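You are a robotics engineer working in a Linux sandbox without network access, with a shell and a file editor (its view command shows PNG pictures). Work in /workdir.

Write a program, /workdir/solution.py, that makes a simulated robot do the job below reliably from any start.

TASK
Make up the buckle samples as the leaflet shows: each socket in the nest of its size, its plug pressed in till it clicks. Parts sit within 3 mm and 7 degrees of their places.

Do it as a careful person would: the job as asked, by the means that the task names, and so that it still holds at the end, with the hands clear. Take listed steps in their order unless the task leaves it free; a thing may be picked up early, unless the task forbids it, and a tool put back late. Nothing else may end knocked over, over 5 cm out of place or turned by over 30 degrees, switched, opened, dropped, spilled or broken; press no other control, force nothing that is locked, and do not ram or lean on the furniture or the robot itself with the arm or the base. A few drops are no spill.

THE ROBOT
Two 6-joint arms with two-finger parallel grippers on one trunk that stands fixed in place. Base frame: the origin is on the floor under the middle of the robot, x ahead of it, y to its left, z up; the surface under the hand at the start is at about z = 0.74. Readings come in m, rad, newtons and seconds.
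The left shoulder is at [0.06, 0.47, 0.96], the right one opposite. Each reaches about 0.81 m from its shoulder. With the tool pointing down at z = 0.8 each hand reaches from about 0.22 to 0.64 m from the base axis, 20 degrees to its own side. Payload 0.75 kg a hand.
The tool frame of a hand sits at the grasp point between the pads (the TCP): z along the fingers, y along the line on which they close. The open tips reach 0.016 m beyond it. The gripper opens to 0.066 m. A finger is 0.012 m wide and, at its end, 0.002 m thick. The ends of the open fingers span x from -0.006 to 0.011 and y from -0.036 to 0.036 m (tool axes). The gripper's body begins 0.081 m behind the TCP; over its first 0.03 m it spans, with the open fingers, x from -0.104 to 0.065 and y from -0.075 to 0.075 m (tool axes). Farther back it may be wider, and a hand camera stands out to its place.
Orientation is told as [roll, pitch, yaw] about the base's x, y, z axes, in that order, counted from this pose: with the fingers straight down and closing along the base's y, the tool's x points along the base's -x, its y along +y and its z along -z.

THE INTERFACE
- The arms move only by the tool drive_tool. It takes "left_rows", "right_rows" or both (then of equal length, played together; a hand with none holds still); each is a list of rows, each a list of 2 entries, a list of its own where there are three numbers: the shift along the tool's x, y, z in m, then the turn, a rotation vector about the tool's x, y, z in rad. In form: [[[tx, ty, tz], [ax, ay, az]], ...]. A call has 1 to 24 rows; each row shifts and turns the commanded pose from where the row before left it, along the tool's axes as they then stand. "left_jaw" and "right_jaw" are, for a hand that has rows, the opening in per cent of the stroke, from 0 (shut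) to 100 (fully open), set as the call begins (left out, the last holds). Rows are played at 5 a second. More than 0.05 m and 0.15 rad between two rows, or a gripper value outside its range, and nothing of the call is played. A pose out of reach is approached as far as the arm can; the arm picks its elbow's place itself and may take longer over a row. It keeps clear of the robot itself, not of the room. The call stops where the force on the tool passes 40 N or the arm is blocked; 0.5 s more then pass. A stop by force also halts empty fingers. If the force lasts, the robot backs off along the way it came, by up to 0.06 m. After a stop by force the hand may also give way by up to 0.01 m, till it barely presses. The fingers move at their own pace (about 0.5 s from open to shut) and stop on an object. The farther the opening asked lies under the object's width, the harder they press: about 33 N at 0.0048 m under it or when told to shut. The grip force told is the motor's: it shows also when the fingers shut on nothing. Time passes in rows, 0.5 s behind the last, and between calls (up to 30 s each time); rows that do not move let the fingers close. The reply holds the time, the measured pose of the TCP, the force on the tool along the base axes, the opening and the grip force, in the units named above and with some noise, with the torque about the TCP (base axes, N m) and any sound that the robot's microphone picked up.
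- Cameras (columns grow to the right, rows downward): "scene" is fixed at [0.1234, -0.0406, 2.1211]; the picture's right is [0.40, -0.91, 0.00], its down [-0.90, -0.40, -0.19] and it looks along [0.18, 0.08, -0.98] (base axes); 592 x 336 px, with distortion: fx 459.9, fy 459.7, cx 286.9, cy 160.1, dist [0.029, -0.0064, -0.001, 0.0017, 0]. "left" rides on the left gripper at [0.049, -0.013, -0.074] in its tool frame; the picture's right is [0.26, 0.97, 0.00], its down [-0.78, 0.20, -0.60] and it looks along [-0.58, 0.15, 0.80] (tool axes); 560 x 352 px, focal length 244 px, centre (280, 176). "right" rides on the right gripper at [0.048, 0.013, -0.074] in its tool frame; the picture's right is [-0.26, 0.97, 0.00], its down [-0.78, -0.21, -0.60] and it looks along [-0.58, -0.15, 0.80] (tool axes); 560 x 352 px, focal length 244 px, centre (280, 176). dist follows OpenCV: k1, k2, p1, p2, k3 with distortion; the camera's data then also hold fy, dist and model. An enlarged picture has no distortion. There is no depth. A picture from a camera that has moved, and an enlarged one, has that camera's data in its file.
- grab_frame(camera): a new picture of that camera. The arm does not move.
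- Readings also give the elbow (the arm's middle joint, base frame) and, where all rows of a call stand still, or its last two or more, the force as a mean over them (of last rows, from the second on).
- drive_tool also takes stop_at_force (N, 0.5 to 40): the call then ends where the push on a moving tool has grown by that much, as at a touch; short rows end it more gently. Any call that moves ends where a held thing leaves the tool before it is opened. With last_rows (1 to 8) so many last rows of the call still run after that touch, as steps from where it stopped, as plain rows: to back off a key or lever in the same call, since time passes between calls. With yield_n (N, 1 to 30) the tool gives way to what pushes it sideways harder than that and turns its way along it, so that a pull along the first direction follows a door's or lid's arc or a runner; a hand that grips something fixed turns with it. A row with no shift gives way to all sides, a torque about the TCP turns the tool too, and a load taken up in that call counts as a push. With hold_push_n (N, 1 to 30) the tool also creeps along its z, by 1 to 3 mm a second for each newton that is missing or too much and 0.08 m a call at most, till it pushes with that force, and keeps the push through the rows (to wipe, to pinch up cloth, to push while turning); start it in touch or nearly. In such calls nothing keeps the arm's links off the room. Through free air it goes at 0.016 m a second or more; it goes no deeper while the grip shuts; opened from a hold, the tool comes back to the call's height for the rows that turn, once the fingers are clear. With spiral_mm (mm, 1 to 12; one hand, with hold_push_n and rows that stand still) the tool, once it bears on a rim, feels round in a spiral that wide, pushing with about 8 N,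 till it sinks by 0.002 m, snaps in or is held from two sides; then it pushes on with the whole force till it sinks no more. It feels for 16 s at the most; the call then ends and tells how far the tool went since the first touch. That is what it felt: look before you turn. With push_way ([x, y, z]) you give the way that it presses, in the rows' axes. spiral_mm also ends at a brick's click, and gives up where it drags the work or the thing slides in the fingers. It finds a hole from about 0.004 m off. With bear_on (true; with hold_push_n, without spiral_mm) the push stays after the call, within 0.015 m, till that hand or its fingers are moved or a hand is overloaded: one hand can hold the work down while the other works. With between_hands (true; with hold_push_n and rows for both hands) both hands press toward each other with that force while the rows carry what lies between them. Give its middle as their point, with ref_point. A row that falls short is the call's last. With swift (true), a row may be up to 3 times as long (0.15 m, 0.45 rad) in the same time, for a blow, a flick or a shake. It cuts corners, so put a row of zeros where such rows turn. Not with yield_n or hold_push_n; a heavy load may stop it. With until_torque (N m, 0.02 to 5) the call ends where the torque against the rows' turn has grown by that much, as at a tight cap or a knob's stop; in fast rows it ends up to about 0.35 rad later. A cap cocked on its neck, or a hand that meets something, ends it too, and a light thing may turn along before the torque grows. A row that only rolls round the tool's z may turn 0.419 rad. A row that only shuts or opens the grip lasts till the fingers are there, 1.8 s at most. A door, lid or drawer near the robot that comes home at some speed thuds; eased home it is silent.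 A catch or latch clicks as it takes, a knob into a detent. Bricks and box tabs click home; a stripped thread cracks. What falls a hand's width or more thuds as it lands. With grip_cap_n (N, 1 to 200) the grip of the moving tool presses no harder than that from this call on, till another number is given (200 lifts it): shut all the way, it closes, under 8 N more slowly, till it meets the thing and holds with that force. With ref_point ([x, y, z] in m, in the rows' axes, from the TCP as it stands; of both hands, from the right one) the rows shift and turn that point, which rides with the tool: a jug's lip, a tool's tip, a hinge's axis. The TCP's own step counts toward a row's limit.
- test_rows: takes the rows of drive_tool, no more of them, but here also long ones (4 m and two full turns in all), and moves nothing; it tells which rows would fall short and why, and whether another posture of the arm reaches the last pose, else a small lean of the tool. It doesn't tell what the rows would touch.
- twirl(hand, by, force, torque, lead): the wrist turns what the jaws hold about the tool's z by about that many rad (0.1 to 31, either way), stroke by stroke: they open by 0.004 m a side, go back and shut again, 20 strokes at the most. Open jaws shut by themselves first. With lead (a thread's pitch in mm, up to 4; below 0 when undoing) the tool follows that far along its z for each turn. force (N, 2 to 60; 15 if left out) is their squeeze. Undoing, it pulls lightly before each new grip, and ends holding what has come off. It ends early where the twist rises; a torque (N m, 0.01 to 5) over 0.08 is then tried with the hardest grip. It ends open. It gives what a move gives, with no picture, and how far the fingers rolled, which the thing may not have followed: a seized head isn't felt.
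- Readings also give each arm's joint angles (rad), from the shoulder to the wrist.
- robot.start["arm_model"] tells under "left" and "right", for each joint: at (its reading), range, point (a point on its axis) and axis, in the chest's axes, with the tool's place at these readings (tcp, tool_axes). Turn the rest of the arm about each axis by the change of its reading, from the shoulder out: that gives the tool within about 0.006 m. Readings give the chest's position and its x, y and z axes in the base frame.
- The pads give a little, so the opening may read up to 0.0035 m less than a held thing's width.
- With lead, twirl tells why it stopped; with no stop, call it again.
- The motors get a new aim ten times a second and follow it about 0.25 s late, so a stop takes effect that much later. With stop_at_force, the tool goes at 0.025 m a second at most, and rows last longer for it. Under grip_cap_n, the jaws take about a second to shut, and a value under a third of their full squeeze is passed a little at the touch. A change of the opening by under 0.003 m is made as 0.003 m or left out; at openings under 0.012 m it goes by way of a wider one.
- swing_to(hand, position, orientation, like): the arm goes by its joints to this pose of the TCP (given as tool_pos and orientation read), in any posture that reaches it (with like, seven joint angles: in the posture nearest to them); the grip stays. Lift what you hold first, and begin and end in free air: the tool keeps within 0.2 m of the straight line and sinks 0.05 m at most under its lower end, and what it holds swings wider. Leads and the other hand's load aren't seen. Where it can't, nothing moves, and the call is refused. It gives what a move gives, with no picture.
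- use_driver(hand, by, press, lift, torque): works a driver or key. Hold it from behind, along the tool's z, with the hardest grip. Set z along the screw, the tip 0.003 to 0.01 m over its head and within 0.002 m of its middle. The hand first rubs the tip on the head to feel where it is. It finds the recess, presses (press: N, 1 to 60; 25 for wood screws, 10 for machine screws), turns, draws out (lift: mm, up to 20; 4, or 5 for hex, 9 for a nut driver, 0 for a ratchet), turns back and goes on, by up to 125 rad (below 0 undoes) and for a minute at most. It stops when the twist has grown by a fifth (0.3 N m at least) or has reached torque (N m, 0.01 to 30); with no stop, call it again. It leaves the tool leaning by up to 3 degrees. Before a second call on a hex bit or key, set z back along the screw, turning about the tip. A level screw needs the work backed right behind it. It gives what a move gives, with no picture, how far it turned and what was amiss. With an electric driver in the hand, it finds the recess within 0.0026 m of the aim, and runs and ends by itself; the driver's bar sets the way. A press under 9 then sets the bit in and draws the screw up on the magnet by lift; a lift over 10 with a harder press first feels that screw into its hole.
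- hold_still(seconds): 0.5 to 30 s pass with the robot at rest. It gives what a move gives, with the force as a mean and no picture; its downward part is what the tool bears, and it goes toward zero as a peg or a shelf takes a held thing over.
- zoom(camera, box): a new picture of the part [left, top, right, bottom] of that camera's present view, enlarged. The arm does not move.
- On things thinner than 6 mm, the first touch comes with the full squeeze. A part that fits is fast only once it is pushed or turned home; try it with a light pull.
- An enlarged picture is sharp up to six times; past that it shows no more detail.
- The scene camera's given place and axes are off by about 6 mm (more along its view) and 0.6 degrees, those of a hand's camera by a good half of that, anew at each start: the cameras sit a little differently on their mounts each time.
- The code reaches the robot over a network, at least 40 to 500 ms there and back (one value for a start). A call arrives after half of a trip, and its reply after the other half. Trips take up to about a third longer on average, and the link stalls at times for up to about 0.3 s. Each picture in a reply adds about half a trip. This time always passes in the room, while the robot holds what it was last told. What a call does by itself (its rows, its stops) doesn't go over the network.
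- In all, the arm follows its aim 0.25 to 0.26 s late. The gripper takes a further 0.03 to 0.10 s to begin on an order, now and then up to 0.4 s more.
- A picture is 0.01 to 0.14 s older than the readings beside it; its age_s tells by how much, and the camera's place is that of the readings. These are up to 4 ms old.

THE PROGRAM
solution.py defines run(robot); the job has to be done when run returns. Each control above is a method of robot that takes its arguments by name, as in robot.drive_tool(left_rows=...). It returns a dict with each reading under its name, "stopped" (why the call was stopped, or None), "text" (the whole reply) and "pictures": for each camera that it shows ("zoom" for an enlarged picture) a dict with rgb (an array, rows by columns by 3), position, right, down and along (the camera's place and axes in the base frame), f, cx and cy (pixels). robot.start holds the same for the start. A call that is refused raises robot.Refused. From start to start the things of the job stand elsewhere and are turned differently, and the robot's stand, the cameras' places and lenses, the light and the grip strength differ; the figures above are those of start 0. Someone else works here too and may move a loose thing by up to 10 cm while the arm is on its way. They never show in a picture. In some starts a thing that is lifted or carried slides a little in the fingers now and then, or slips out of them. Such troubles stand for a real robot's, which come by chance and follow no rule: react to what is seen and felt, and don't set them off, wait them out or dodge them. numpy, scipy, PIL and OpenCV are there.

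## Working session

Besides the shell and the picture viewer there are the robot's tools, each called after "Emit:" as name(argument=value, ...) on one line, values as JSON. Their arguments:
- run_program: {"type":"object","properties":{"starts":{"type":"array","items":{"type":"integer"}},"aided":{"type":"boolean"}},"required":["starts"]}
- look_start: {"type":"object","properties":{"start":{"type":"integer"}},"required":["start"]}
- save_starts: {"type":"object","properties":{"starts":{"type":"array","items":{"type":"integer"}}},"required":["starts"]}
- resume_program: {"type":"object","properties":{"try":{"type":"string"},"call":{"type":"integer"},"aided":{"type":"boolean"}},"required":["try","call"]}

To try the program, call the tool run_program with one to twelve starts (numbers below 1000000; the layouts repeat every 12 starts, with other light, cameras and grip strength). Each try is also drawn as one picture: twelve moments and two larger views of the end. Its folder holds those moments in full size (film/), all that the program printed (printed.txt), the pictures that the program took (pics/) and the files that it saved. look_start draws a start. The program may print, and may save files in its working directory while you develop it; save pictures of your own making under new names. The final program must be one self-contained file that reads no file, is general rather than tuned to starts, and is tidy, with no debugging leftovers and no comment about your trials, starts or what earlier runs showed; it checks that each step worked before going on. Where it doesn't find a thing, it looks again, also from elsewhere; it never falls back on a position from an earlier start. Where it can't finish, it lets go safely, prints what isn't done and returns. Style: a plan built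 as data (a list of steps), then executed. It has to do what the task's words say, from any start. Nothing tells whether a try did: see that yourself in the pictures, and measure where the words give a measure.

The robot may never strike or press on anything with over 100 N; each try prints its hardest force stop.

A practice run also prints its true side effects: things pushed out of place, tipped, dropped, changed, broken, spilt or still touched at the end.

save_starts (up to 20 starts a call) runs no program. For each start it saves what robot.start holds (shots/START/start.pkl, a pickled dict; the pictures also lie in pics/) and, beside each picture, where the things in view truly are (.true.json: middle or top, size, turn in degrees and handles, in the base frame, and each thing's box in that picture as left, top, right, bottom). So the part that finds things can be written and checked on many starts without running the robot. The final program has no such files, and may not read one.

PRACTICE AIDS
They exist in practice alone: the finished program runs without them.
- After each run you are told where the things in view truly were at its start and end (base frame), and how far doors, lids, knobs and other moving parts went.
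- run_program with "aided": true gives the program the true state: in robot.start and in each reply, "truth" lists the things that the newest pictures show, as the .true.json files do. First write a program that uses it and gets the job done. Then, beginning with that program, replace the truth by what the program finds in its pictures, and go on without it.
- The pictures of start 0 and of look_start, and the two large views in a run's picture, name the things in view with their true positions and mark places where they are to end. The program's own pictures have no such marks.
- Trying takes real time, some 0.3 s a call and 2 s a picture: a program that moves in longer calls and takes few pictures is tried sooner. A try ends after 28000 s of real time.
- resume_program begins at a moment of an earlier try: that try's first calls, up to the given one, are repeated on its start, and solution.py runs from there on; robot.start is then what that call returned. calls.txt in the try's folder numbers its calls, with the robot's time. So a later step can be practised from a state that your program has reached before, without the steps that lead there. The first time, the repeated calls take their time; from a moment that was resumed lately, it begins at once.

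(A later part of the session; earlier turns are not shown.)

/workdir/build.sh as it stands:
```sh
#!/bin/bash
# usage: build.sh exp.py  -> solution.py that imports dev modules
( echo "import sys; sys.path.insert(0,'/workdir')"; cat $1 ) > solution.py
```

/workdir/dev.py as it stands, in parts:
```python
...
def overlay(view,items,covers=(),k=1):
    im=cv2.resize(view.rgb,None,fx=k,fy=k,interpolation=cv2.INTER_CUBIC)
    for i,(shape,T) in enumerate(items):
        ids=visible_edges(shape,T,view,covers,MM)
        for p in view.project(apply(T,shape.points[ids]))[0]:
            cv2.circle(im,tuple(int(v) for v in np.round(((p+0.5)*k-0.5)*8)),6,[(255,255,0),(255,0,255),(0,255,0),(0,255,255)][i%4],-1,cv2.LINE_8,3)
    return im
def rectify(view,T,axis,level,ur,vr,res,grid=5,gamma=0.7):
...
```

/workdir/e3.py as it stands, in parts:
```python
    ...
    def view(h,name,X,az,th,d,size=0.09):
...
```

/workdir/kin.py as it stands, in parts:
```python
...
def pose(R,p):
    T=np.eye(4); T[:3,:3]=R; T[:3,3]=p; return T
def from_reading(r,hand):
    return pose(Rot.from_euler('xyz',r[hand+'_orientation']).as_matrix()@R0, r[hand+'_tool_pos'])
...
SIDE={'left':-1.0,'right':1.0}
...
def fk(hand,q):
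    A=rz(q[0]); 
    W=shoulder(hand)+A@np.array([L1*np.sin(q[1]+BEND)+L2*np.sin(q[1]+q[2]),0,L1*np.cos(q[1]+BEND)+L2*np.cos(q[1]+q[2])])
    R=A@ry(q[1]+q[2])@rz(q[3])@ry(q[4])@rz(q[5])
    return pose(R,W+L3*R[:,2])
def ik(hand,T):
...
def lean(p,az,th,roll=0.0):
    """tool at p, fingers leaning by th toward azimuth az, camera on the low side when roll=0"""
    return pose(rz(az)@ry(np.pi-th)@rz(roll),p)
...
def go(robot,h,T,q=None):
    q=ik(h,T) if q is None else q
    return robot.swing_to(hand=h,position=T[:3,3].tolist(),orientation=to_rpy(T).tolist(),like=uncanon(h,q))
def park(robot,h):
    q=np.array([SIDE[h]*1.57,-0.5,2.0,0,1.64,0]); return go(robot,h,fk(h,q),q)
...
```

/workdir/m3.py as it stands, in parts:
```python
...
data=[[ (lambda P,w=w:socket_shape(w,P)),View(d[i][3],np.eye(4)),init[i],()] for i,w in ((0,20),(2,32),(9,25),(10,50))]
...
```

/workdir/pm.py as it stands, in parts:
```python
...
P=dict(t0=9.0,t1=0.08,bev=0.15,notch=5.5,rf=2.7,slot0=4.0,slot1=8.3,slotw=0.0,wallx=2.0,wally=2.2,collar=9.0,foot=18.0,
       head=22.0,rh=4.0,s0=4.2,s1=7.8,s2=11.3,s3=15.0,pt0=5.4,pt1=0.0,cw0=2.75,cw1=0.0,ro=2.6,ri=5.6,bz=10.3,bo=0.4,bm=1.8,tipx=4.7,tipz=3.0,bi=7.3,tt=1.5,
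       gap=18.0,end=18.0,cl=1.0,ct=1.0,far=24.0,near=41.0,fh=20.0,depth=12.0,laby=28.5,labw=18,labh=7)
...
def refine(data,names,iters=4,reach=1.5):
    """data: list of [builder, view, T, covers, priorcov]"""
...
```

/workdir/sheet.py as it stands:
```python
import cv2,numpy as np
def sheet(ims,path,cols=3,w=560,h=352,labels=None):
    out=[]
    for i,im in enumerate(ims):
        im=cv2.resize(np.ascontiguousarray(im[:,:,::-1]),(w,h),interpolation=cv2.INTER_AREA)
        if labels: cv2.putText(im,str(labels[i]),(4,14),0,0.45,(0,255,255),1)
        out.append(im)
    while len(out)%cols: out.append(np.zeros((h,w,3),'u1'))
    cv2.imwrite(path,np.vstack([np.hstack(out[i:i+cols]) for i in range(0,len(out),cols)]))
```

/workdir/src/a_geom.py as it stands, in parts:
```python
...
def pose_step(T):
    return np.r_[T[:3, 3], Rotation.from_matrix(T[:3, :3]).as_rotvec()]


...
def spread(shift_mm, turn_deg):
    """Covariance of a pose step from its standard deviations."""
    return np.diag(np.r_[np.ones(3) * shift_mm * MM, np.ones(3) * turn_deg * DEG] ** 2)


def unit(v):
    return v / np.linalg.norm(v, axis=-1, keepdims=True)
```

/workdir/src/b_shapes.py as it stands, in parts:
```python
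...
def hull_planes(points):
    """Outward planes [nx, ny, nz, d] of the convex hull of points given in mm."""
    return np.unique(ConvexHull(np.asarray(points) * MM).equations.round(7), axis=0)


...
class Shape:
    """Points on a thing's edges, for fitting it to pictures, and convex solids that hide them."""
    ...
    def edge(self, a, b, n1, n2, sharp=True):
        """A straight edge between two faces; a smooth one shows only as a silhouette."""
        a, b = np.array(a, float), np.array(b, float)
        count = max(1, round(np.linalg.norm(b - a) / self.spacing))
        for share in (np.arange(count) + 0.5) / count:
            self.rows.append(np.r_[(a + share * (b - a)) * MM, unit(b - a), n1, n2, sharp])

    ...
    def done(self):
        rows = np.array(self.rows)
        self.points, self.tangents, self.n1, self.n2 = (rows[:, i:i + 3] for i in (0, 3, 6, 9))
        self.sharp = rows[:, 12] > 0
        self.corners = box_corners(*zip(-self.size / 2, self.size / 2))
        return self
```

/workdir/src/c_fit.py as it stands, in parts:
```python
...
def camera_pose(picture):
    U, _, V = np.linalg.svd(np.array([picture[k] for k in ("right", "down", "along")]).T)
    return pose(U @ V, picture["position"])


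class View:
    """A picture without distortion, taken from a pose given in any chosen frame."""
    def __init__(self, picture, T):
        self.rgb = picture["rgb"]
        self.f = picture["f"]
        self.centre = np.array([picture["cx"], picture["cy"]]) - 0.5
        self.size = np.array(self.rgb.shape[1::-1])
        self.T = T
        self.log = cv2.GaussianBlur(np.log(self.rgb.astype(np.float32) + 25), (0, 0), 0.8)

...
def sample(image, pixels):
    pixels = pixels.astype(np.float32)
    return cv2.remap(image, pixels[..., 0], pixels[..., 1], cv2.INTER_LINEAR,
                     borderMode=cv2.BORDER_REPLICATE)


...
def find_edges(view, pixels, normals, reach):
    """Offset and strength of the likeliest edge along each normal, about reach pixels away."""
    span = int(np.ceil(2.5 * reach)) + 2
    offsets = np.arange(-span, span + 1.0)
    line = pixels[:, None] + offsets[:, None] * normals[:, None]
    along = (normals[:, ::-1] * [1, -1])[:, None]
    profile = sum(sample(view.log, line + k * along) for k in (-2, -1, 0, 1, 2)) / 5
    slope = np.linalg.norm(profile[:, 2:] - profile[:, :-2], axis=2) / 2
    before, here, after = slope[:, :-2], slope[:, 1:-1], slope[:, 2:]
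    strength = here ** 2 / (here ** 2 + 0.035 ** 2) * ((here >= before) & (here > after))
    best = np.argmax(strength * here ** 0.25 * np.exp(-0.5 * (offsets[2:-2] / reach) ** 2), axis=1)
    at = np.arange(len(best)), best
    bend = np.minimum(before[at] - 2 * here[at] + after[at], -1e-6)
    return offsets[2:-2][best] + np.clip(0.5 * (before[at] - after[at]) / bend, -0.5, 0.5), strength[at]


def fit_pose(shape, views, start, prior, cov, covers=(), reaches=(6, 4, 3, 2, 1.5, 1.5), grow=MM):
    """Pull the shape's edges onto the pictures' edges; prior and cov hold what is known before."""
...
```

View /workdir/my/a.png

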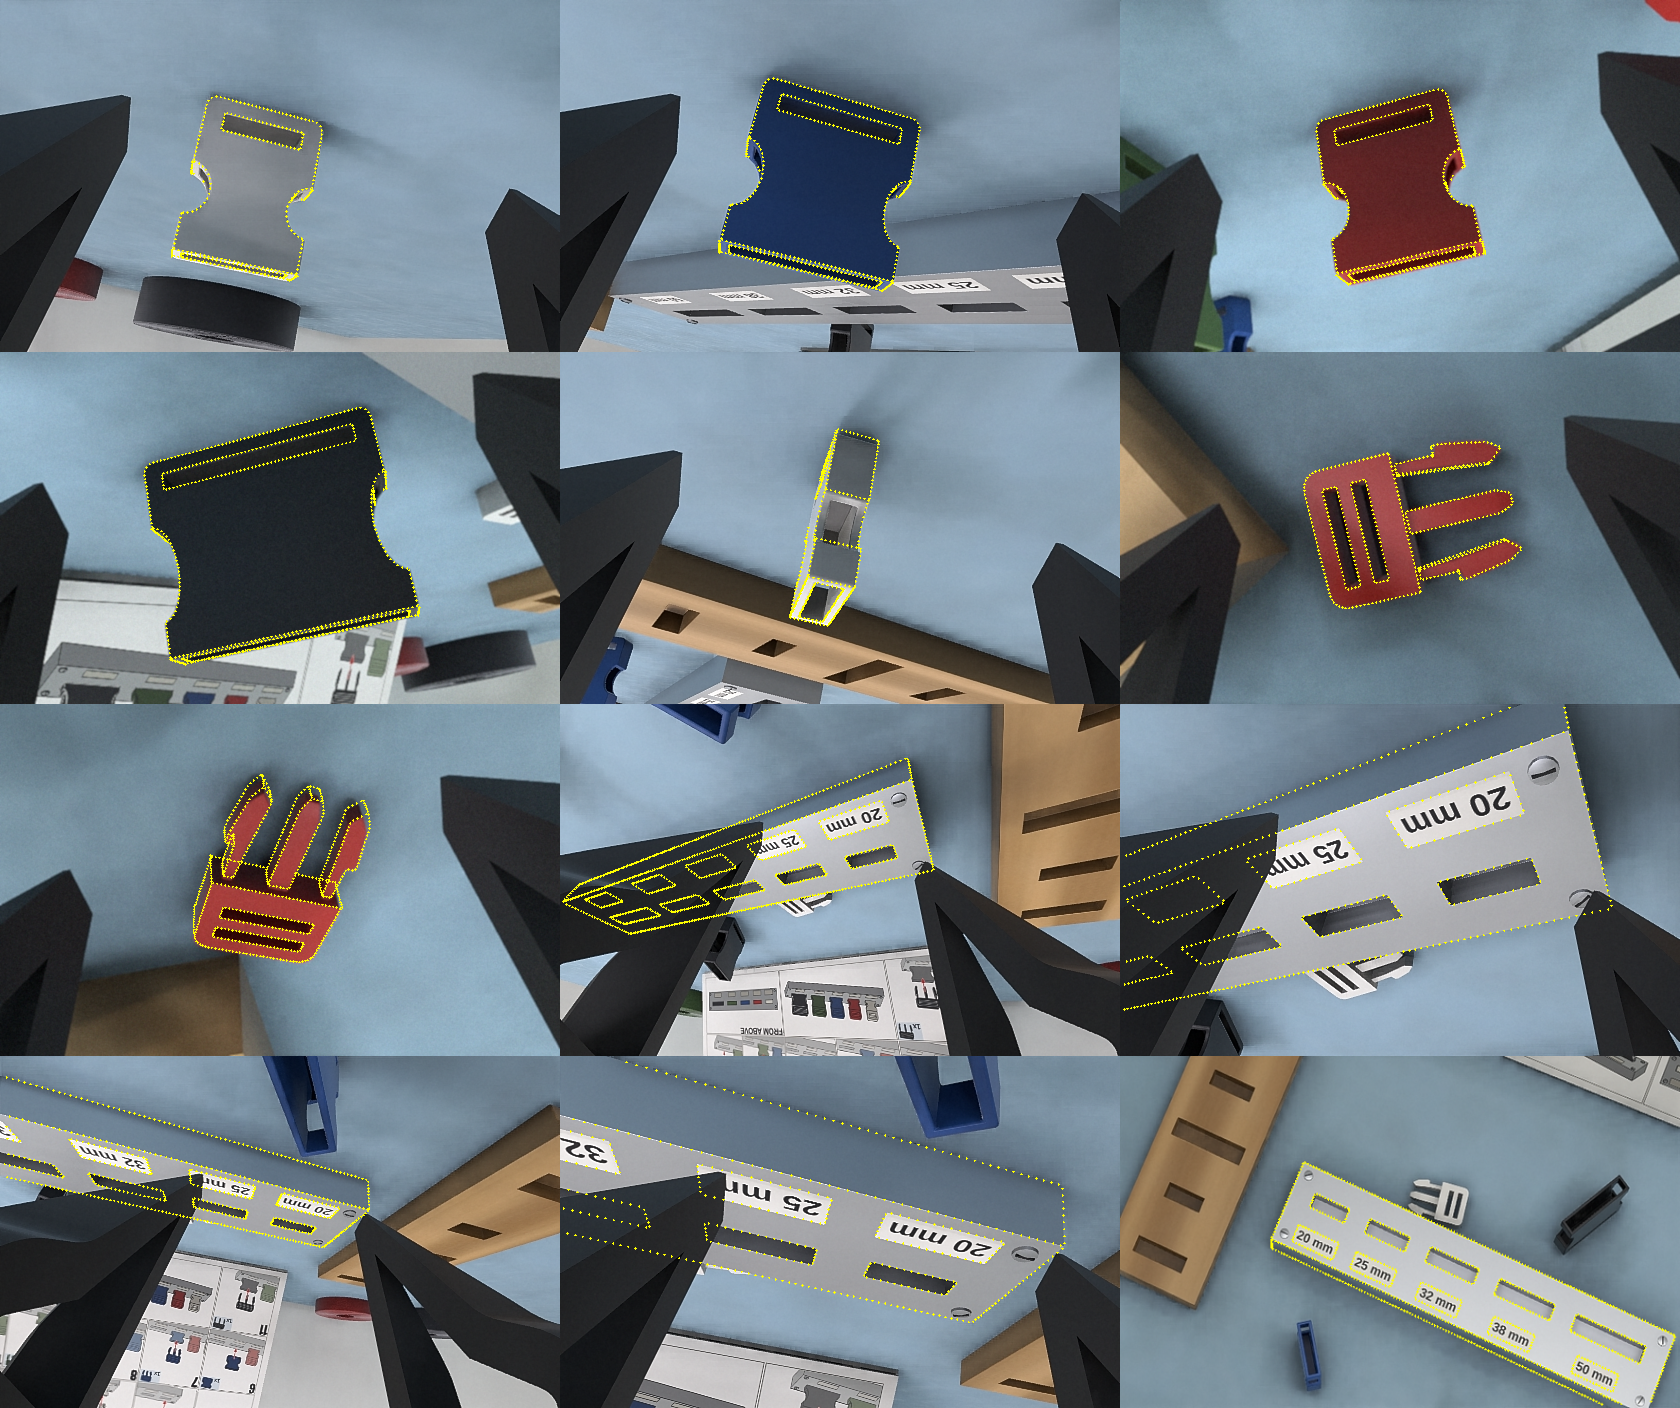

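```bash
cd /workdir; python3 - <<'EOF'
s=open('src/c_fit.py').read()
s=s.replace("self.log = cv2.GaussianBlur(np.log(self.rgb.astype(np.float32) + 25), (0, 0), 0.8)","self.smooth = cv2.GaussianBlur(self.rgb.astype(np.float32), (0, 0), 0.8)")
s=s.replace("""sample(view.log, line""","""sample(view.smooth, line""")
s=s.replace("""    strength = here ** 2 / (here ** 2 + 0.035 ** 2) * ((here >= before) & (here > after))
    best = np.argmax(strength * here ** 0.25 *""","""    contrast = here / (profile[:, 2:-2].mean(axis=2) + 25)
    strength = contrast ** 2 / (contrast ** 2 + 0.035 ** 2) * ((here >= before) & (here > after))
    best = np.argmax(strength * contrast ** 0.25 *""")
open('src/c_fit.py','w').write(s)
EOF
python3 m3.py | grep -v "^[0-9]"; cat > e4.py <<'EOF'
from kin import *
import pickle, cv2
def run(robot):
    out=[]
    for h in ('left','right'): go(robot,h,lean([0.36,0.25*-SIDE[h],0.95],0.7*SIDE[h],-0.45))
    for jaw in (100,50,0):
        r=robot.drive_tool(left_rows=[[[0,0,0],[0,0,0]]]*5,right_rows=[[[0,0,0],[0,0,0]]]*5,left_jaw=jaw,right_jaw=jaw)
        for h in ('left','right'):
            out.append((h,r[h+'_grip_width'],from_reading(r,h),robot.grab_frame(camera=h)['pictures'][h],robot.zoom(camera=h,box=[140,70,420,246])['pictures']['zoom']))
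    pickle.dump(out,open('data.pkl','wb'))
EOF
./build.sh e4.py; python3 -c "
from dev import *
d=pickle.load(open('runs/009_start0/data.pkl','rb')); D={t:(T,p,w) for t,T,p,w in d}
ims=[]
for t,a,c in (('100 0 tip',1,16),('100 1.571 tip',0,17),('18 -1.571 tip',0,-17)):
    T,p,w=D[t]; v=View(p,inv(T)@camera_pose(p))
    R=np.array([[0,0,1],[0,1,0],[-1,0,0]]).T if a==1 else np.array([[0,0,1],[1,0,0],[0,1,0]]).T
    O=np.array([0,0,-8.]); O[a]=c
    ims.append(rectify(v,pose(R,O*MM),2,(30 if t.startswith('100 1') else -10 if a==0 else 0),(-85,25),(-65,65) if a==1 else (-40,40),0.2,10))
H=max(i.shape[0] for i in ims)
cv2.imwrite('my/a.png',np.hstack([np.pad(i,((0,H-i.shape[0]),(0,0),(0,0))) for i in ims])[:,:,::-1])
"
```

```text
scores [0.8  0.86 0.83 0.84 0.79]
{'t0': (9.308, 0.034), 'notch': (5.311, 0.02), 'rf': (2.687, 0.095), 'slot0': (4.063, 0.023), 'slot1': (8.773, 0.021), 'slotw': (0.009, 0.034), 'wallx': (2.242, 0.027), 'wally': (2.271, 0.021), 'collar': (9.295, 0.039), 'foot': (18.086, 0.03), 'bev': (0.262, 0.009)}
scores [0.76 0.76]
{'head': (22.749, 0.033), 'rh': (4.389, 0.102), 's0': (4.66, 0.032), 's1': (8.447, 0.032), 's2': (11.893, 0.035), 's3': (15.759, 0.035), 'pt0': (5.669, 0.073), 'cw0': (2.742, 0.014), 'ro': (3.066, 0.028), 'ri': (5.387, 0.031), 'bz': (10.443, 0.069), 'bo': (0.84, 0.037), 'bm': (2.062, 0.048), 'tipx': (5.145, 0.057), 'tipz': (3.432, 0.082), 'bi': (7.82, 0.03), 'tt': (1.621, 0.077)}
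scores [0.42 0.59 0.79 0.69 0.77 0.76 0.87 0.75 0.74 0.78 0.73 0.68 0.69 0.76 0.83 0.81]
{'gap': (18.128, 0.035), 'end': (18.442, 0.033), 'cl': (0.521, 0.05), 'ct': (0.569, 0.062), 'far': (24.174, 0.028), 'near': (40.878, 0.043), 'fh': (21.43, 0.047), 'laby': (28.669, 0.033), 'labw': (17.835, 0.025), 'labh': (6.99, 0.014), 't1': (0.087, 0.002)}
```

Emit:
run_program(starts=[0,1,2,3,4,5], aided=true)

```text
start 0: the program ran to its end; ended at 9 s after 17 calls; force stops 0; side effects: none; picture: runs/011_start0/film.png
truly, at the start (base frame, m): white buckle socket middle [0.469, 0.38, 0.76], turned -75.0 degrees; red buckle socket middle [0.351, -0.051, 0.761], turned 15.0 degrees; blue buckle socket middle [0.432, 0.101, 0.762], turned 35.0 degrees; green buckle socket middle [0.416, -0.035, 0.764], turned -74.0 degrees; black buckle socket middle [0.622, -0.068, 0.766], turned 150.0 degrees; white buckle plug middle [0.587, 0.053, 0.745], turned 9.0 degrees; red buckle plug middle [0.294, -0.113, 0.746], turned 38.0 degrees; blue buckle plug middle [0.498, -0.265, 0.778], turned -113.0 degrees; green buckle plug middle [0.366, -0.208, 0.777], turned -113.0 degrees; black buckle plug middle [0.454, -0.246, 0.774], turned -113.0 degrees; plug holder middle [0.41, -0.227, 0.758], turned -113.0 degrees; socket holder middle [0.551, 0.245, 0.748], turned -90.0 degrees
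truly, at the end (base frame, m): white buckle socket middle [0.469, 0.38, 0.76], turned -75.0 degrees; red buckle socket middle [0.351, -0.051, 0.761], turned 15.0 degrees; blue buckle socket middle [0.432, 0.101, 0.762], turned 35.0 degrees; green buckle socket middle [0.416, -0.035, 0.764], turned -74.0 degrees; black buckle socket middle [0.622, -0.068, 0.766], turned 150.0 degrees; white buckle plug middle [0.587, 0.053, 0.745], turned 9.0 degrees; red buckle plug middle [0.294, -0.113, 0.746], turned 38.0 degrees; green buckle plug middle [0.366, -0.208, 0.777], turned -113.0 degrees; plug holder middle [0.41, -0.227, 0.758], turned -113.0 degrees; socket holder middle [0.551, 0.245, 0.748], turned -90.0 degrees

start 1: the program ran to its end; ended at 10 s after 17 calls; force stops 0; side effects: none; picture: runs/011_start1/film.png
truly, at the start (base frame, m): white buckle socket middle [0.572, 0.309, 0.76], turned 37.0 degrees; red buckle socket middle [0.651, -0.044, 0.761], turned -126.0 degrees; blue buckle socket middle [0.417, 0.047, 0.762], turned 42.0 degrees; green buckle socket middle [0.371, 0.083, 0.764], turned -86.0 degrees; black buckle socket middle [0.632, 0.269, 0.766], turned 72.0 degrees; white buckle plug middle [0.396, -0.315, 0.745], turned 134.0 degrees; red buckle plug middle [0.477, -0.071, 0.746], turned -5.0 degrees; blue buckle plug middle [0.677, -0.281, 0.778], turned -86.0 degrees; green buckle plug middle [0.533, -0.29, 0.777], turned -86.0 degrees; black buckle plug middle [0.629, -0.284, 0.774], turned -86.0 degrees; socket holder middle [0.551, 0.195, 0.748], turned -90.0 degrees; plug holder middle [0.581, -0.287, 0.758], turned -86.0 degrees
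truly, at the end (base frame, m): white buckle socket middle [0.572, 0.309, 0.76], turned 37.0 degrees; red buckle socket middle [0.651, -0.044, 0.761], turned -126.0 degrees; blue buckle socket middle [0.417, 0.047, 0.762], turned 42.0 degrees; green buckle socket middle [0.371, 0.083, 0.764], turned -86.0 degrees; black buckle socket middle [0.632, 0.269, 0.766], turned 72.0 degrees; white buckle plug middle [0.396, -0.315, 0.745], turned 134.0 degrees; red buckle plug middle [0.477, -0.071, 0.746], turned -5.0 degrees; blue buckle plug middle [0.677, -0.281, 0.778], turned -86.0 degrees; green buckle plug middle [0.533, -0.29, 0.777], turned -86.0 degrees; black buckle plug middle [0.629, -0.284, 0.774], turned -86.0 degrees; socket holder middle [0.551, 0.195, 0.748], turned -90.0 degrees; plug holder middle [0.581, -0.287, 0.758], turned -86.0 degrees

start 2: the program ran to its end; ended at 13 s after 17 calls; force stops 0; side effects: none; picture: runs/011_start2/film.png
truly, at the start (base frame, m): white buckle socket middle [0.607, 0.077, 0.76], turned -16.0 degrees; red buckle socket middle [0.388, 0.151, 0.761], turned -53.0 degrees; blue buckle socket middle [0.458, 0.097, 0.762], turned -90.0 degrees; green buckle socket middle [0.643, 0.026, 0.764], turned -9.0 degrees; black buckle socket middle [0.329, 0.273, 0.766], turned 25.0 degrees; white buckle plug middle [0.706, -0.212, 0.745], turned -85.0 degrees; red buckle plug middle [0.354, -0.006, 0.746], turned 29.0 degrees; blue buckle plug middle [0.561, -0.257, 0.778], turned -74.0 degrees; green buckle plug middle [0.422, -0.295, 0.777], turned -74.0 degrees; black buckle plug middle [0.514, -0.27, 0.774], turned -74.0 degrees; plug holder middle [0.468, -0.282, 0.758], turned -74.0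 degrees; socket holder middle [0.551, 0.245, 0.748], turned -90.0 degrees
truly, at the end (base frame, m): white buckle socket middle [0.607, 0.077, 0.76], turned -16.0 degrees; red buckle socket middle [0.388, 0.151, 0.761], turned -53.0 degrees; blue buckle socket middle [0.458, 0.097, 0.762], turned -90.0 degrees; green buckle socket middle [0.643, 0.026, 0.764], turned -9.0 degrees; black buckle socket middle [0.329, 0.273, 0.766], turned 25.0 degrees; white buckle plug middle [0.706, -0.212, 0.745], turned -85.0 degrees; red buckle plug middle [0.354, -0.006, 0.746], turned 29.0 degrees; blue buckle plug middle [0.561, -0.257, 0.778], turned -74.0 degrees; green buckle plug middle [0.422, -0.295, 0.777], turned -74.0 degrees; black buckle plug middle [0.514, -0.27, 0.774], turned -74.0 degrees; plug holder middle [0.468, -0.282, 0.758], turned -74.0 degrees; socket holder middle [0.551, 0.245, 0.748], turned -90.0 degrees

start 3: the program ran to its end; ended at 9 s after 17 calls; force stops 0; side effects: none; picture: runs/011_start3/film.png
truly, at the start (base frame, m): white buckle socket middle [0.43, -0.019, 0.76], turned 54.0 degrees; red buckle socket middle [0.438, 0.129, 0.761], turned 158.0 degrees; blue buckle socket middle [0.506, 0.359, 0.762], turned 36.0 degrees; green buckle socket middle [0.29, 0.099, 0.764], turned 148.0 degrees; black buckle socket middle [0.63, 0.146, 0.766], turned -64.0 degrees; white buckle plug middle [0.621, -0.03, 0.745], turned -165.0 degrees; red buckle plug middle [0.41, -0.256, 0.746], turned 179.0 degrees; blue buckle plug middle [0.661, -0.274, 0.778], turned -102.0 degrees; green buckle plug middle [0.52, -0.243, 0.777], turned -102.0 degrees; black buckle plug middle [0.614, -0.264, 0.774], turned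 -102.0 degrees; plug holder middle [0.567, -0.253, 0.758], turned -102.0 degrees
truly, at the end (base frame, m): white buckle socket middle [0.43, -0.019, 0.76], turned 54.0 degrees; red buckle socket middle [0.438, 0.129, 0.761], turned 158.0 degrees; blue buckle socket middle [0.506, 0.359, 0.762], turned 36.0 degrees; green buckle socket middle [0.29, 0.099, 0.764], turned 148.0 degrees; black buckle socket middle [0.63, 0.146, 0.766], turned -64.0 degrees; white buckle plug middle [0.621, -0.03, 0.745], turned -165.0 degrees; blue buckle plug middle [0.661, -0.274, 0.778], turned -102.0 degrees; black buckle plug middle [0.614, -0.264, 0.774], turned -102.0 degrees; socket holder middle [0.551, 0.245, 0.748], turned -90.0 degrees; plug holder middle [0.567, -0.253, 0.758], turned -102.0 degrees

start 4: the program ran to its end; ended at 12 s after 17 calls; force stops 0; side effects: none; picture: runs/011_start4/film.png
truly, at the start (base frame, m): white buckle socket middle [0.609, 0.066, 0.76], turned -110.0 degrees; red buckle socket middle [0.377, 0.191, 0.761], turned -99.0 degrees; blue buckle socket middle [0.51, 0.368, 0.762], turned -158.0 degrees; green buckle socket middle [0.617, -0.029, 0.764], turned -41.0 degrees; black buckle socket middle [0.472, -0.004, 0.766], turned 112.0 degrees; white buckle plug middle [0.483, -0.101, 0.745], turned 175.0 degrees; red buckle plug middle [0.463, -0.361, 0.746], turned -88.0 degrees; blue buckle plug middle [0.589, -0.244, 0.778], turned -77.0 degrees; green buckle plug middle [0.449, -0.277, 0.777], turned -77.0 degrees; black buckle plug middle [0.542, -0.255, 0.774], turned -77.0 degrees; socket holder middle [0.551, 0.245, 0.748], turned -90.0 degrees; plug holder middle [0.495, -0.266, 0.758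], turned -77.0 degrees
truly, at the end (base frame, m): white buckle socket middle [0.609, 0.066, 0.76], turned -110.0 degrees; red buckle socket middle [0.377, 0.191, 0.761], turned -99.0 degrees; blue buckle socket middle [0.51, 0.368, 0.762], turned -158.0 degrees; green buckle socket middle [0.617, -0.029, 0.764], turned -41.0 degrees; black buckle socket middle [0.472, -0.004, 0.766], turned 112.0 degrees; white buckle plug middle [0.483, -0.101, 0.745], turned 175.0 degrees; red buckle plug middle [0.463, -0.361, 0.746], turned -88.0 degrees; blue buckle plug middle [0.589, -0.244, 0.778], turned -77.0 degrees; black buckle plug middle [0.542, -0.255, 0.774], turned -77.0 degrees; plug holder middle [0.495, -0.266, 0.758], turned -77.0 degrees; socket holder middle [0.551, 0.245, 0.748], turned -90.0 degrees; buckle leaflet middle [0.769, -0.081, 0.873], turned -93.0 degrees

start 5: the program ran to its end; ended at 9 s after 17 calls; force stops 0; side effects: none; picture: runs/011_start5/film.png
truly, at the start (base frame, m): white buckle socket middle [0.445, -0.025, 0.76], turned 40.0 degrees; red buckle socket middle [0.638, 0.006, 0.761], turned -44.0 degrees; blue buckle socket middle [0.344, 0.075, 0.762], turned 176.0 degrees; green buckle socket middle [0.613, 0.089, 0.764], turned 107.0 degrees; black buckle socket middle [0.287, 0.212, 0.766], turned -26.0 degrees; white buckle plug middle [0.49, -0.271, 0.745], turned 85.0 degrees; red buckle plug middle [0.422, 0.106, 0.746], turned 121.0 degrees; blue buckle plug middle [0.66, -0.174, 0.778], turned -90.0 degrees; green buckle plug middle [0.516, -0.174, 0.777], turned -90.0 degrees; black buckle plug middle [0.612, -0.174, 0.774], turned -90.0 degrees; plug holder middle [0.564,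 -0.174, 0.758], turned -90.0 degrees; socket holder middle [0.551, 0.295, 0.748], turned -90.0 degrees
truly, at the end (base frame, m): white buckle socket middle [0.445, -0.025, 0.76], turned 40.0 degrees; red buckle socket middle [0.638, 0.006, 0.761], turned -44.0 degrees; blue buckle socket middle [0.344, 0.075, 0.762], turned 176.0 degrees; green buckle socket middle [0.613, 0.089, 0.764], turned 107.0 degrees; black buckle socket middle [0.287, 0.212, 0.766], turned -26.0 degrees; red buckle plug middle [0.422, 0.106, 0.746], turned 121.0 degrees; blue buckle plug middle [0.66, -0.174, 0.778], turned -90.0 degrees; green buckle plug middle [0.516, -0.174, 0.777], turned -90.0 degrees; black buckle plug middle [0.612, -0.174, 0.774], turned -90.0 degrees; socket holder middle [0.551, 0.295, 0.748], turned -90.0 degrees; plug holder middle [0.564, -0.174, 0.758], turned -90.0 degrees
```

```bash
cd /workdir; python3 -c "
from dev import *
a=cv2.imread('my/a.png')
d=pickle.load(open('runs/011_start0/data.pkl','rb'))
g=lambda im:(255*(im/255.)**0.6).astype('u1')
sheet([g(d[i][k]['rgb']) for k in (3,4) for i in (0,2,4)],'my/b.png',3,550,346,[d[i][1] for i in (0,2,4)]*2)
cv2.imwrite('my/a.png',np.vstack([a[:,:1650],cv2.imread('my/b.png')]))
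"
```

```text
(no output)
```

View /workdir/my/a.png

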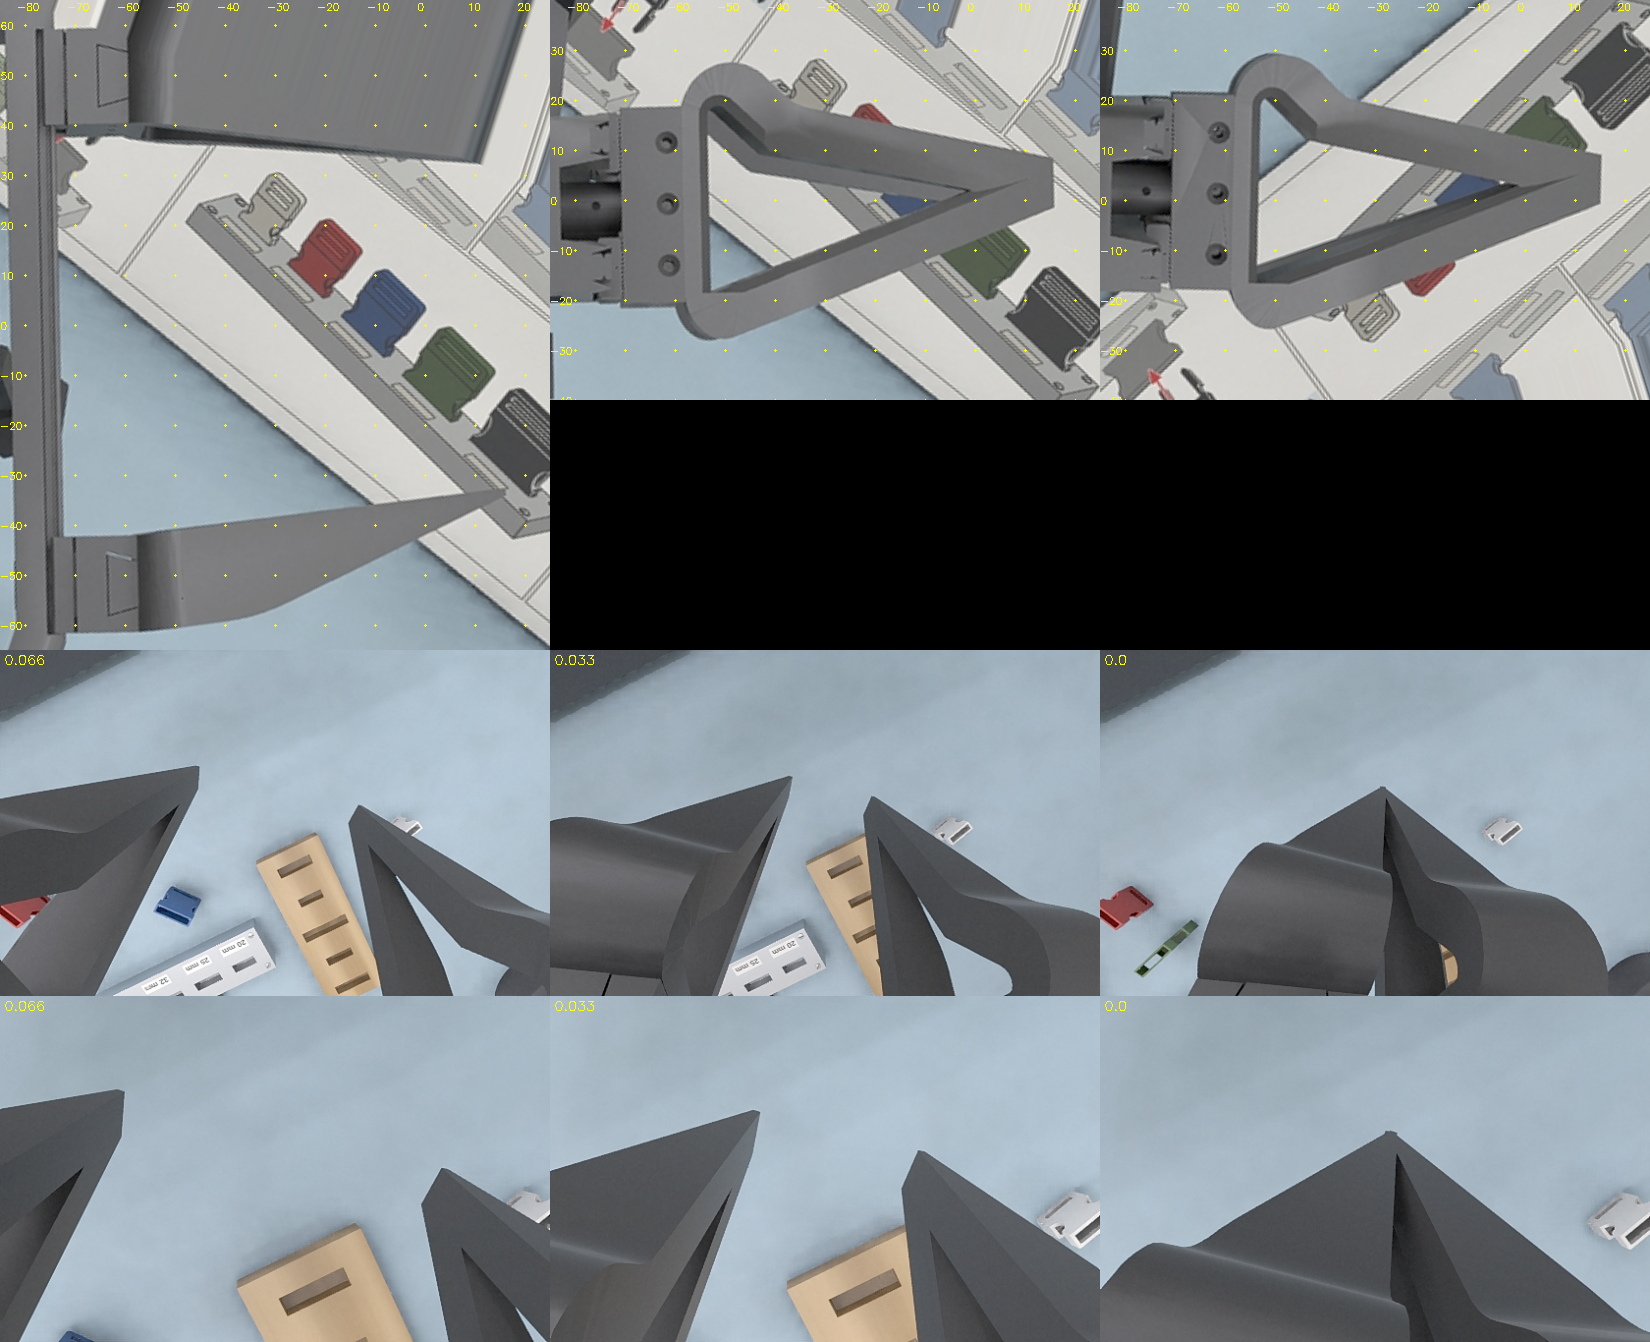

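```bash
cd /workdir; ls . src runs | head -70
cat > m4.py <<'EOF'
from pm import *
P.update(xa=8.0,xb=-2.0,tz=16.0,ti=0.0,to=1.6,sa=0.21,sb=0.37,si=0.105,so=0.43,ti2=0.0,si2=0.105)
def finger_shape(g,P=P):
    s=Shape((1,1,1),1.5)
    for side in (-1,1):
        def pt(a,o,d):
            x=P['xa']+P['sa']*d if a else P['xb']-P['sb']*d
            y=g/2+(P['to']+P['so']*d if o else (P['ti']+P['si']*d if a else P['ti2']+P['si2']*d))
            return np.array([x,side*y,P['tz']-d])
        nx={1:unit(np.array([1,0,P['sa']])),0:unit(np.array([-1,0,P['sb']]))}
        ny={0:unit(np.array([0,-side,-P['si']])),1:unit(np.array([0,side,P['so']]))}
        for a in (0,1):
            for o in (0,1): s.edge(pt(a,o,0),pt(a,o,36),nx[a],ny[o],False)
        for o in (0,1): s.edge(pt(0,o,0),pt(1,o,0),ny[o],UP,False)
        s.solids.append(hull_planes([pt(a,o,d) for a in (0,1) for o in (0,1) for d in (0,50)]))
    return s.done()
def mount(T,p): return inv(T)@camera_pose(p)
data=[];tags=[]
for st in range(6):
    d=pickle.load(open(f'runs/011_start{st}/data.pkl','rb'))
    for h,g,T,full,z in d[:2]:
        v=View(z,mount(T,z)); S=finger_shape(g/MM); rng=np.random.default_rng(0)
        f=max((fit_pose(S,[v],pose(p=rng.normal(0,2*MM,3)),np.eye(4),spread(3,0.3),reaches=(15,10,6,4,3,2)) for k in range(8)),key=lambda f:f.score)
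        data.append([lambda P,g=g:finger_shape(g/MM,P),v,f.pose,(),spread(3,0.1)]); tags.append((st,h))
refine(data,['xa','to','sa','sb','si','so','ti','ti2','si2'],6)
for t,x in zip(tags,data): print(t,x[1].T[:3,3]*1000,pose_step(x[2])*[1000,1000,1000,57,57,57],(inv(x[2])@x[1].T)[:3,3]*1000)
print(np.mean([pose_step(x[2]) for x in data],0)*1000)
sheet([overlay(x[1],[(x[0](P),x[2])]) for x in data[:6]],'my/a.png',3)
EOF
python3 m4.py
```

```text
.:
__pycache__
build.sh
dev.py
e1.py
e2.py
e3.py
e4.py
g.py
kin.py
m1.py
m2.py
m3.py
my
ortho.py
pics
pm.py
runs
sheet.py
shots
solution.py
src
start0

runs:
002_start1
003_start1
004_start1
005_start0
005_start1
005_start10
005_start11
005_start2
005_start3
005_start4
005_start5
005_start6
005_start7
005_start8
005_start9
006_start1
007_start0
008_start0
009_start0
010_start0
011_start0
011_start1
011_start2
011_start3
011_start4
011_start5

src:
a_geom.py
b_shapes.py
c_fit.py
scores [0.99 0.99 0.98 0.99 1.   0.99 0.99 0.99 0.99 0.98 0.98 1.  ]
{'xa': (7.713, 0.074), 'to': (2.212, 0.198), 'sa': (0.205, 0.003), 'sb': (0.362, 0.003), 'si': (0.105, 0.354), 'so': (0.425, 0.01), 'ti': (-0.032, 0.116), 'ti2': (-0.099, 0.114), 'si2': (0.1, 0.001)}
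(0, 'left') [ 48.024 -12.271 -74.251] [-3.087  2.559 -4.275  0.096  0.105  0.059] [ 51.224 -15.002 -69.856]
(0, 'right') [ 48.796  12.914 -73.663] [ 1.427  1.806  0.035 -0.323  0.048 -0.208] [ 47.389  11.699 -73.593]
(1, 'left') [ 49.176 -13.58  -73.383] [ 0.622 -2.972 -6.731  0.041  0.068 -0.164] [ 48.664 -10.516 -66.587]
(1, 'right') [ 48.65   13.139 -74.133] [ 3.792 -2.959  3.039  0.29   0.001 -0.295] [ 44.777  15.938 -77.253]
(2, 'left') [ 48.571 -11.89  -73.87 ] [-1.669 -1.451  1.84   0.298  0.13  -0.105] [ 50.432 -10.741 -75.54 ]
(2, 'right') [ 49.523  12.559 -73.057] [ 3.406  4.625  3.963 -0.096  0.112 -0.192] [ 46.241   8.219 -76.916]
(3, 'left') [ 49.234 -13.697 -73.629] [-1.969  2.58  -1.668 -0.001  0.059  0.002] [ 51.276 -16.276 -71.908]
(3, 'right') [ 48.373  13.03  -73.856] [ 0.037  0.303  0.418 -0.153  0.172 -0.076] [ 48.541  12.991 -74.094]
(4, 'left') [ 48.561 -12.086 -73.859] [ 0.103  4.303 -1.541 -0.088 -0.063  0.319] [ 48.286 -16.547 -72.397]
(4, 'right') [ 48.528  12.637 -73.904] [ 1.391  0.345  2.582 -0.013  0.16  -0.238] [ 47.299  12.506 -76.351]
(5, 'left') [ 47.659 -12.422 -74.246] [-2.708  1.945  3.654  0.122  0.111  0.068] [ 50.501 -14.594 -77.77 ]
(5, 'right') [ 48.876  13.16  -73.84 ] [ 0.6    3.269 -0.514  0.055  0.068 -0.339] [ 48.304  10.108 -73.278]
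[ 0.162  1.196  0.067  0.331  1.418 -1.71 ]
```

View /workdir/my/a.png

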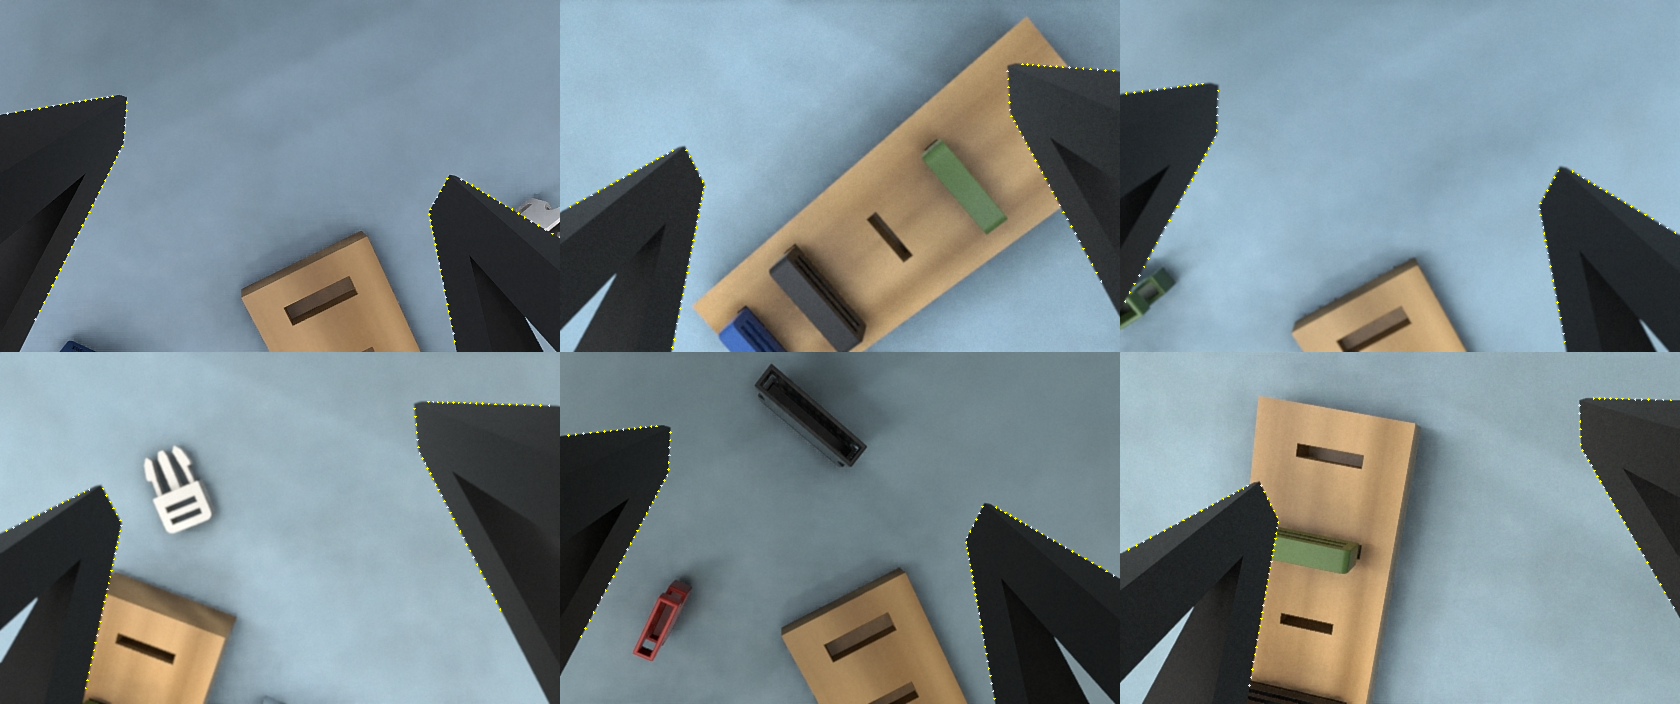

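```bash
cd /workdir
cat > e5.py <<'EOF'
from kin import *
import pickle, cv2
def run(robot):
    out=[]; rng=np.random.default_rng(1)
    for h,o in (('left','right'),('right','left')):
        park(robot,o)
        s=-SIDE[h]
        T=lean([0.42,0.15*s,0.92],-0.6*s,0.1); q=ik(h,T); go(robot,h,T)
        r=robot.hold_still(seconds=0.5)
        cal=robot.zoom(camera=h,box=[140,70,420,246])['pictures']['zoom']
        n=0
        while n<22:
            az=rng.uniform(-1.6,0.1)*s; th=rng.uniform(0,0.8)
            T2=lean([rng.uniform(0.47,0.56),s*rng.uniform(-0.02,0.15),rng.uniform(0.84,0.88)],az,th); q2=ik(h,T2)
            if q2 is None or q2[1]>1.19 or q2[2]<0.4: continue
            n+=1
            for small in (0,1,2):
                if small: q2=q+rng.normal(0,0.006,6)
                N=max(2,int(np.ceil(np.abs(q2-q).max()/0.08)))
                Ts=[fk(h,q+(q2-q)*k/N) for k in range(N+1)]
                D=[np.linalg.inv(a)@b for a,b in zip(Ts,Ts[1:])]
                rows=[[d[:3,3].tolist(),Rot.from_matrix(d[:3,:3]).as_rotvec().tolist()] for d in D]
                for i in range(0,len(rows),24): r=robot.drive_tool(**{h+'_rows':rows[i:i+24]})
                r1=robot.hold_still(seconds=0.6)
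                p=robot.grab_frame(camera=h)['pictures'][h] if small<2 else None
                r.pop('pictures'); r1.pop('pictures'); r.pop('truth',0); r1.pop('truth',0)
                out.append(dict(h=h,q0=q,q=q2,r=r,r1=r1,p=p,cal=cal if n==1 else None,small=small)); q=q2
                if r['stopped']: print(r['stopped'])
        T=fk(h,q); T[2,3]+=0.1; go(robot,h,T)
    pickle.dump(out,open('data.pkl','wb'))
EOF
./build.sh e5.py
```

```text
(no output)
```

Emit:
run_program(starts=[0,3], aided=true)

```text
start 0: the program ran to its end; ended at 417 s after 368 calls; force stops 0; side effects: none; picture: runs/012_start0/film.png
truly, at the start (base frame, m): white buckle socket middle [0.469, 0.38, 0.76], turned -75.0 degrees; red buckle socket middle [0.351, -0.051, 0.761], turned 15.0 degrees; blue buckle socket middle [0.432, 0.101, 0.762], turned 35.0 degrees; green buckle socket middle [0.416, -0.035, 0.764], turned -74.0 degrees; black buckle socket middle [0.622, -0.068, 0.766], turned 150.0 degrees; white buckle plug middle [0.587, 0.053, 0.745], turned 9.0 degrees; red buckle plug middle [0.294, -0.113, 0.746], turned 38.0 degrees; blue buckle plug middle [0.498, -0.265, 0.778], turned -113.0 degrees; green buckle plug middle [0.366, -0.208, 0.777], turned -113.0 degrees; black buckle plug middle [0.454, -0.246, 0.774], turned -113.0 degrees; plug holder middle [0.41, -0.227, 0.758], turned -113.0 degrees; socket holder middle [0.551, 0.245, 0.748], turned -90.0 degrees
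truly, at the end (base frame, m): white buckle socket middle [0.469, 0.38, 0.76], turned -75.0 degrees; red buckle socket middle [0.351, -0.051, 0.761], turned 15.0 degrees; blue buckle socket middle [0.432, 0.101, 0.762], turned 35.0 degrees; green buckle socket middle [0.416, -0.035, 0.764], turned -74.0 degrees; black buckle socket middle [0.622, -0.068, 0.766], turned 150.0 degrees; white buckle plug middle [0.587, 0.053, 0.745], turned 9.0 degrees; red buckle plug middle [0.294, -0.113, 0.746], turned 38.0 degrees; blue buckle plug middle [0.498, -0.265, 0.778], turned -113.0 degrees; green buckle plug middle [0.366, -0.208, 0.777], turned -113.0 degrees; black buckle plug middle [0.454, -0.246, 0.774], turned -113.0 degrees; plug holder middle [0.41, -0.227, 0.758], turned -113.0 degrees; buckle leaflet middle [0.817, -0.031, 0.873], turned -88.0 degrees; socket holder middle [0.551, 0.245, 0.748], turned -90.0 degrees

start 3: the program ran to its end; ended at 411 s after 368 calls; force stops 0; side effects: none; picture: runs/012_start3/film.png
truly, at the start (base frame, m): white buckle socket middle [0.43, -0.019, 0.76], turned 54.0 degrees; red buckle socket middle [0.438, 0.129, 0.761], turned 158.0 degrees; blue buckle socket middle [0.506, 0.359, 0.762], turned 36.0 degrees; green buckle socket middle [0.29, 0.099, 0.764], turned 148.0 degrees; black buckle socket middle [0.63, 0.146, 0.766], turned -64.0 degrees; white buckle plug middle [0.621, -0.03, 0.745], turned -165.0 degrees; red buckle plug middle [0.41, -0.256, 0.746], turned 179.0 degrees; blue buckle plug middle [0.661, -0.274, 0.778], turned -102.0 degrees; green buckle plug middle [0.52, -0.243, 0.777], turned -102.0 degrees; black buckle plug middle [0.614, -0.264, 0.774], turned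 -102.0 degrees; plug holder middle [0.567, -0.253, 0.758], turned -102.0 degrees
truly, at the end (base frame, m): white buckle socket middle [0.43, -0.019, 0.76], turned 54.0 degrees; red buckle socket middle [0.438, 0.129, 0.761], turned 158.0 degrees; blue buckle socket middle [0.506, 0.359, 0.762], turned 36.0 degrees; green buckle socket middle [0.29, 0.099, 0.764], turned 148.0 degrees; black buckle socket middle [0.63, 0.146, 0.766], turned -64.0 degrees; white buckle plug middle [0.621, -0.03, 0.745], turned -165.0 degrees; red buckle plug middle [0.41, -0.256, 0.746], turned 179.0 degrees; blue buckle plug middle [0.661, -0.274, 0.778], turned -102.0 degrees; green buckle plug middle [0.52, -0.243, 0.777], turned -102.0 degrees; black buckle plug middle [0.614, -0.264, 0.774], turned -102.0 degrees; plug holder middle [0.567, -0.253, 0.758], turned -102.0 degrees; buckle leaflet middle [0.818, -0.07, 0.873], turned -88.0 degrees; socket holder middle [0.551, 0.245, 0.748], turned -90.0 degrees
```

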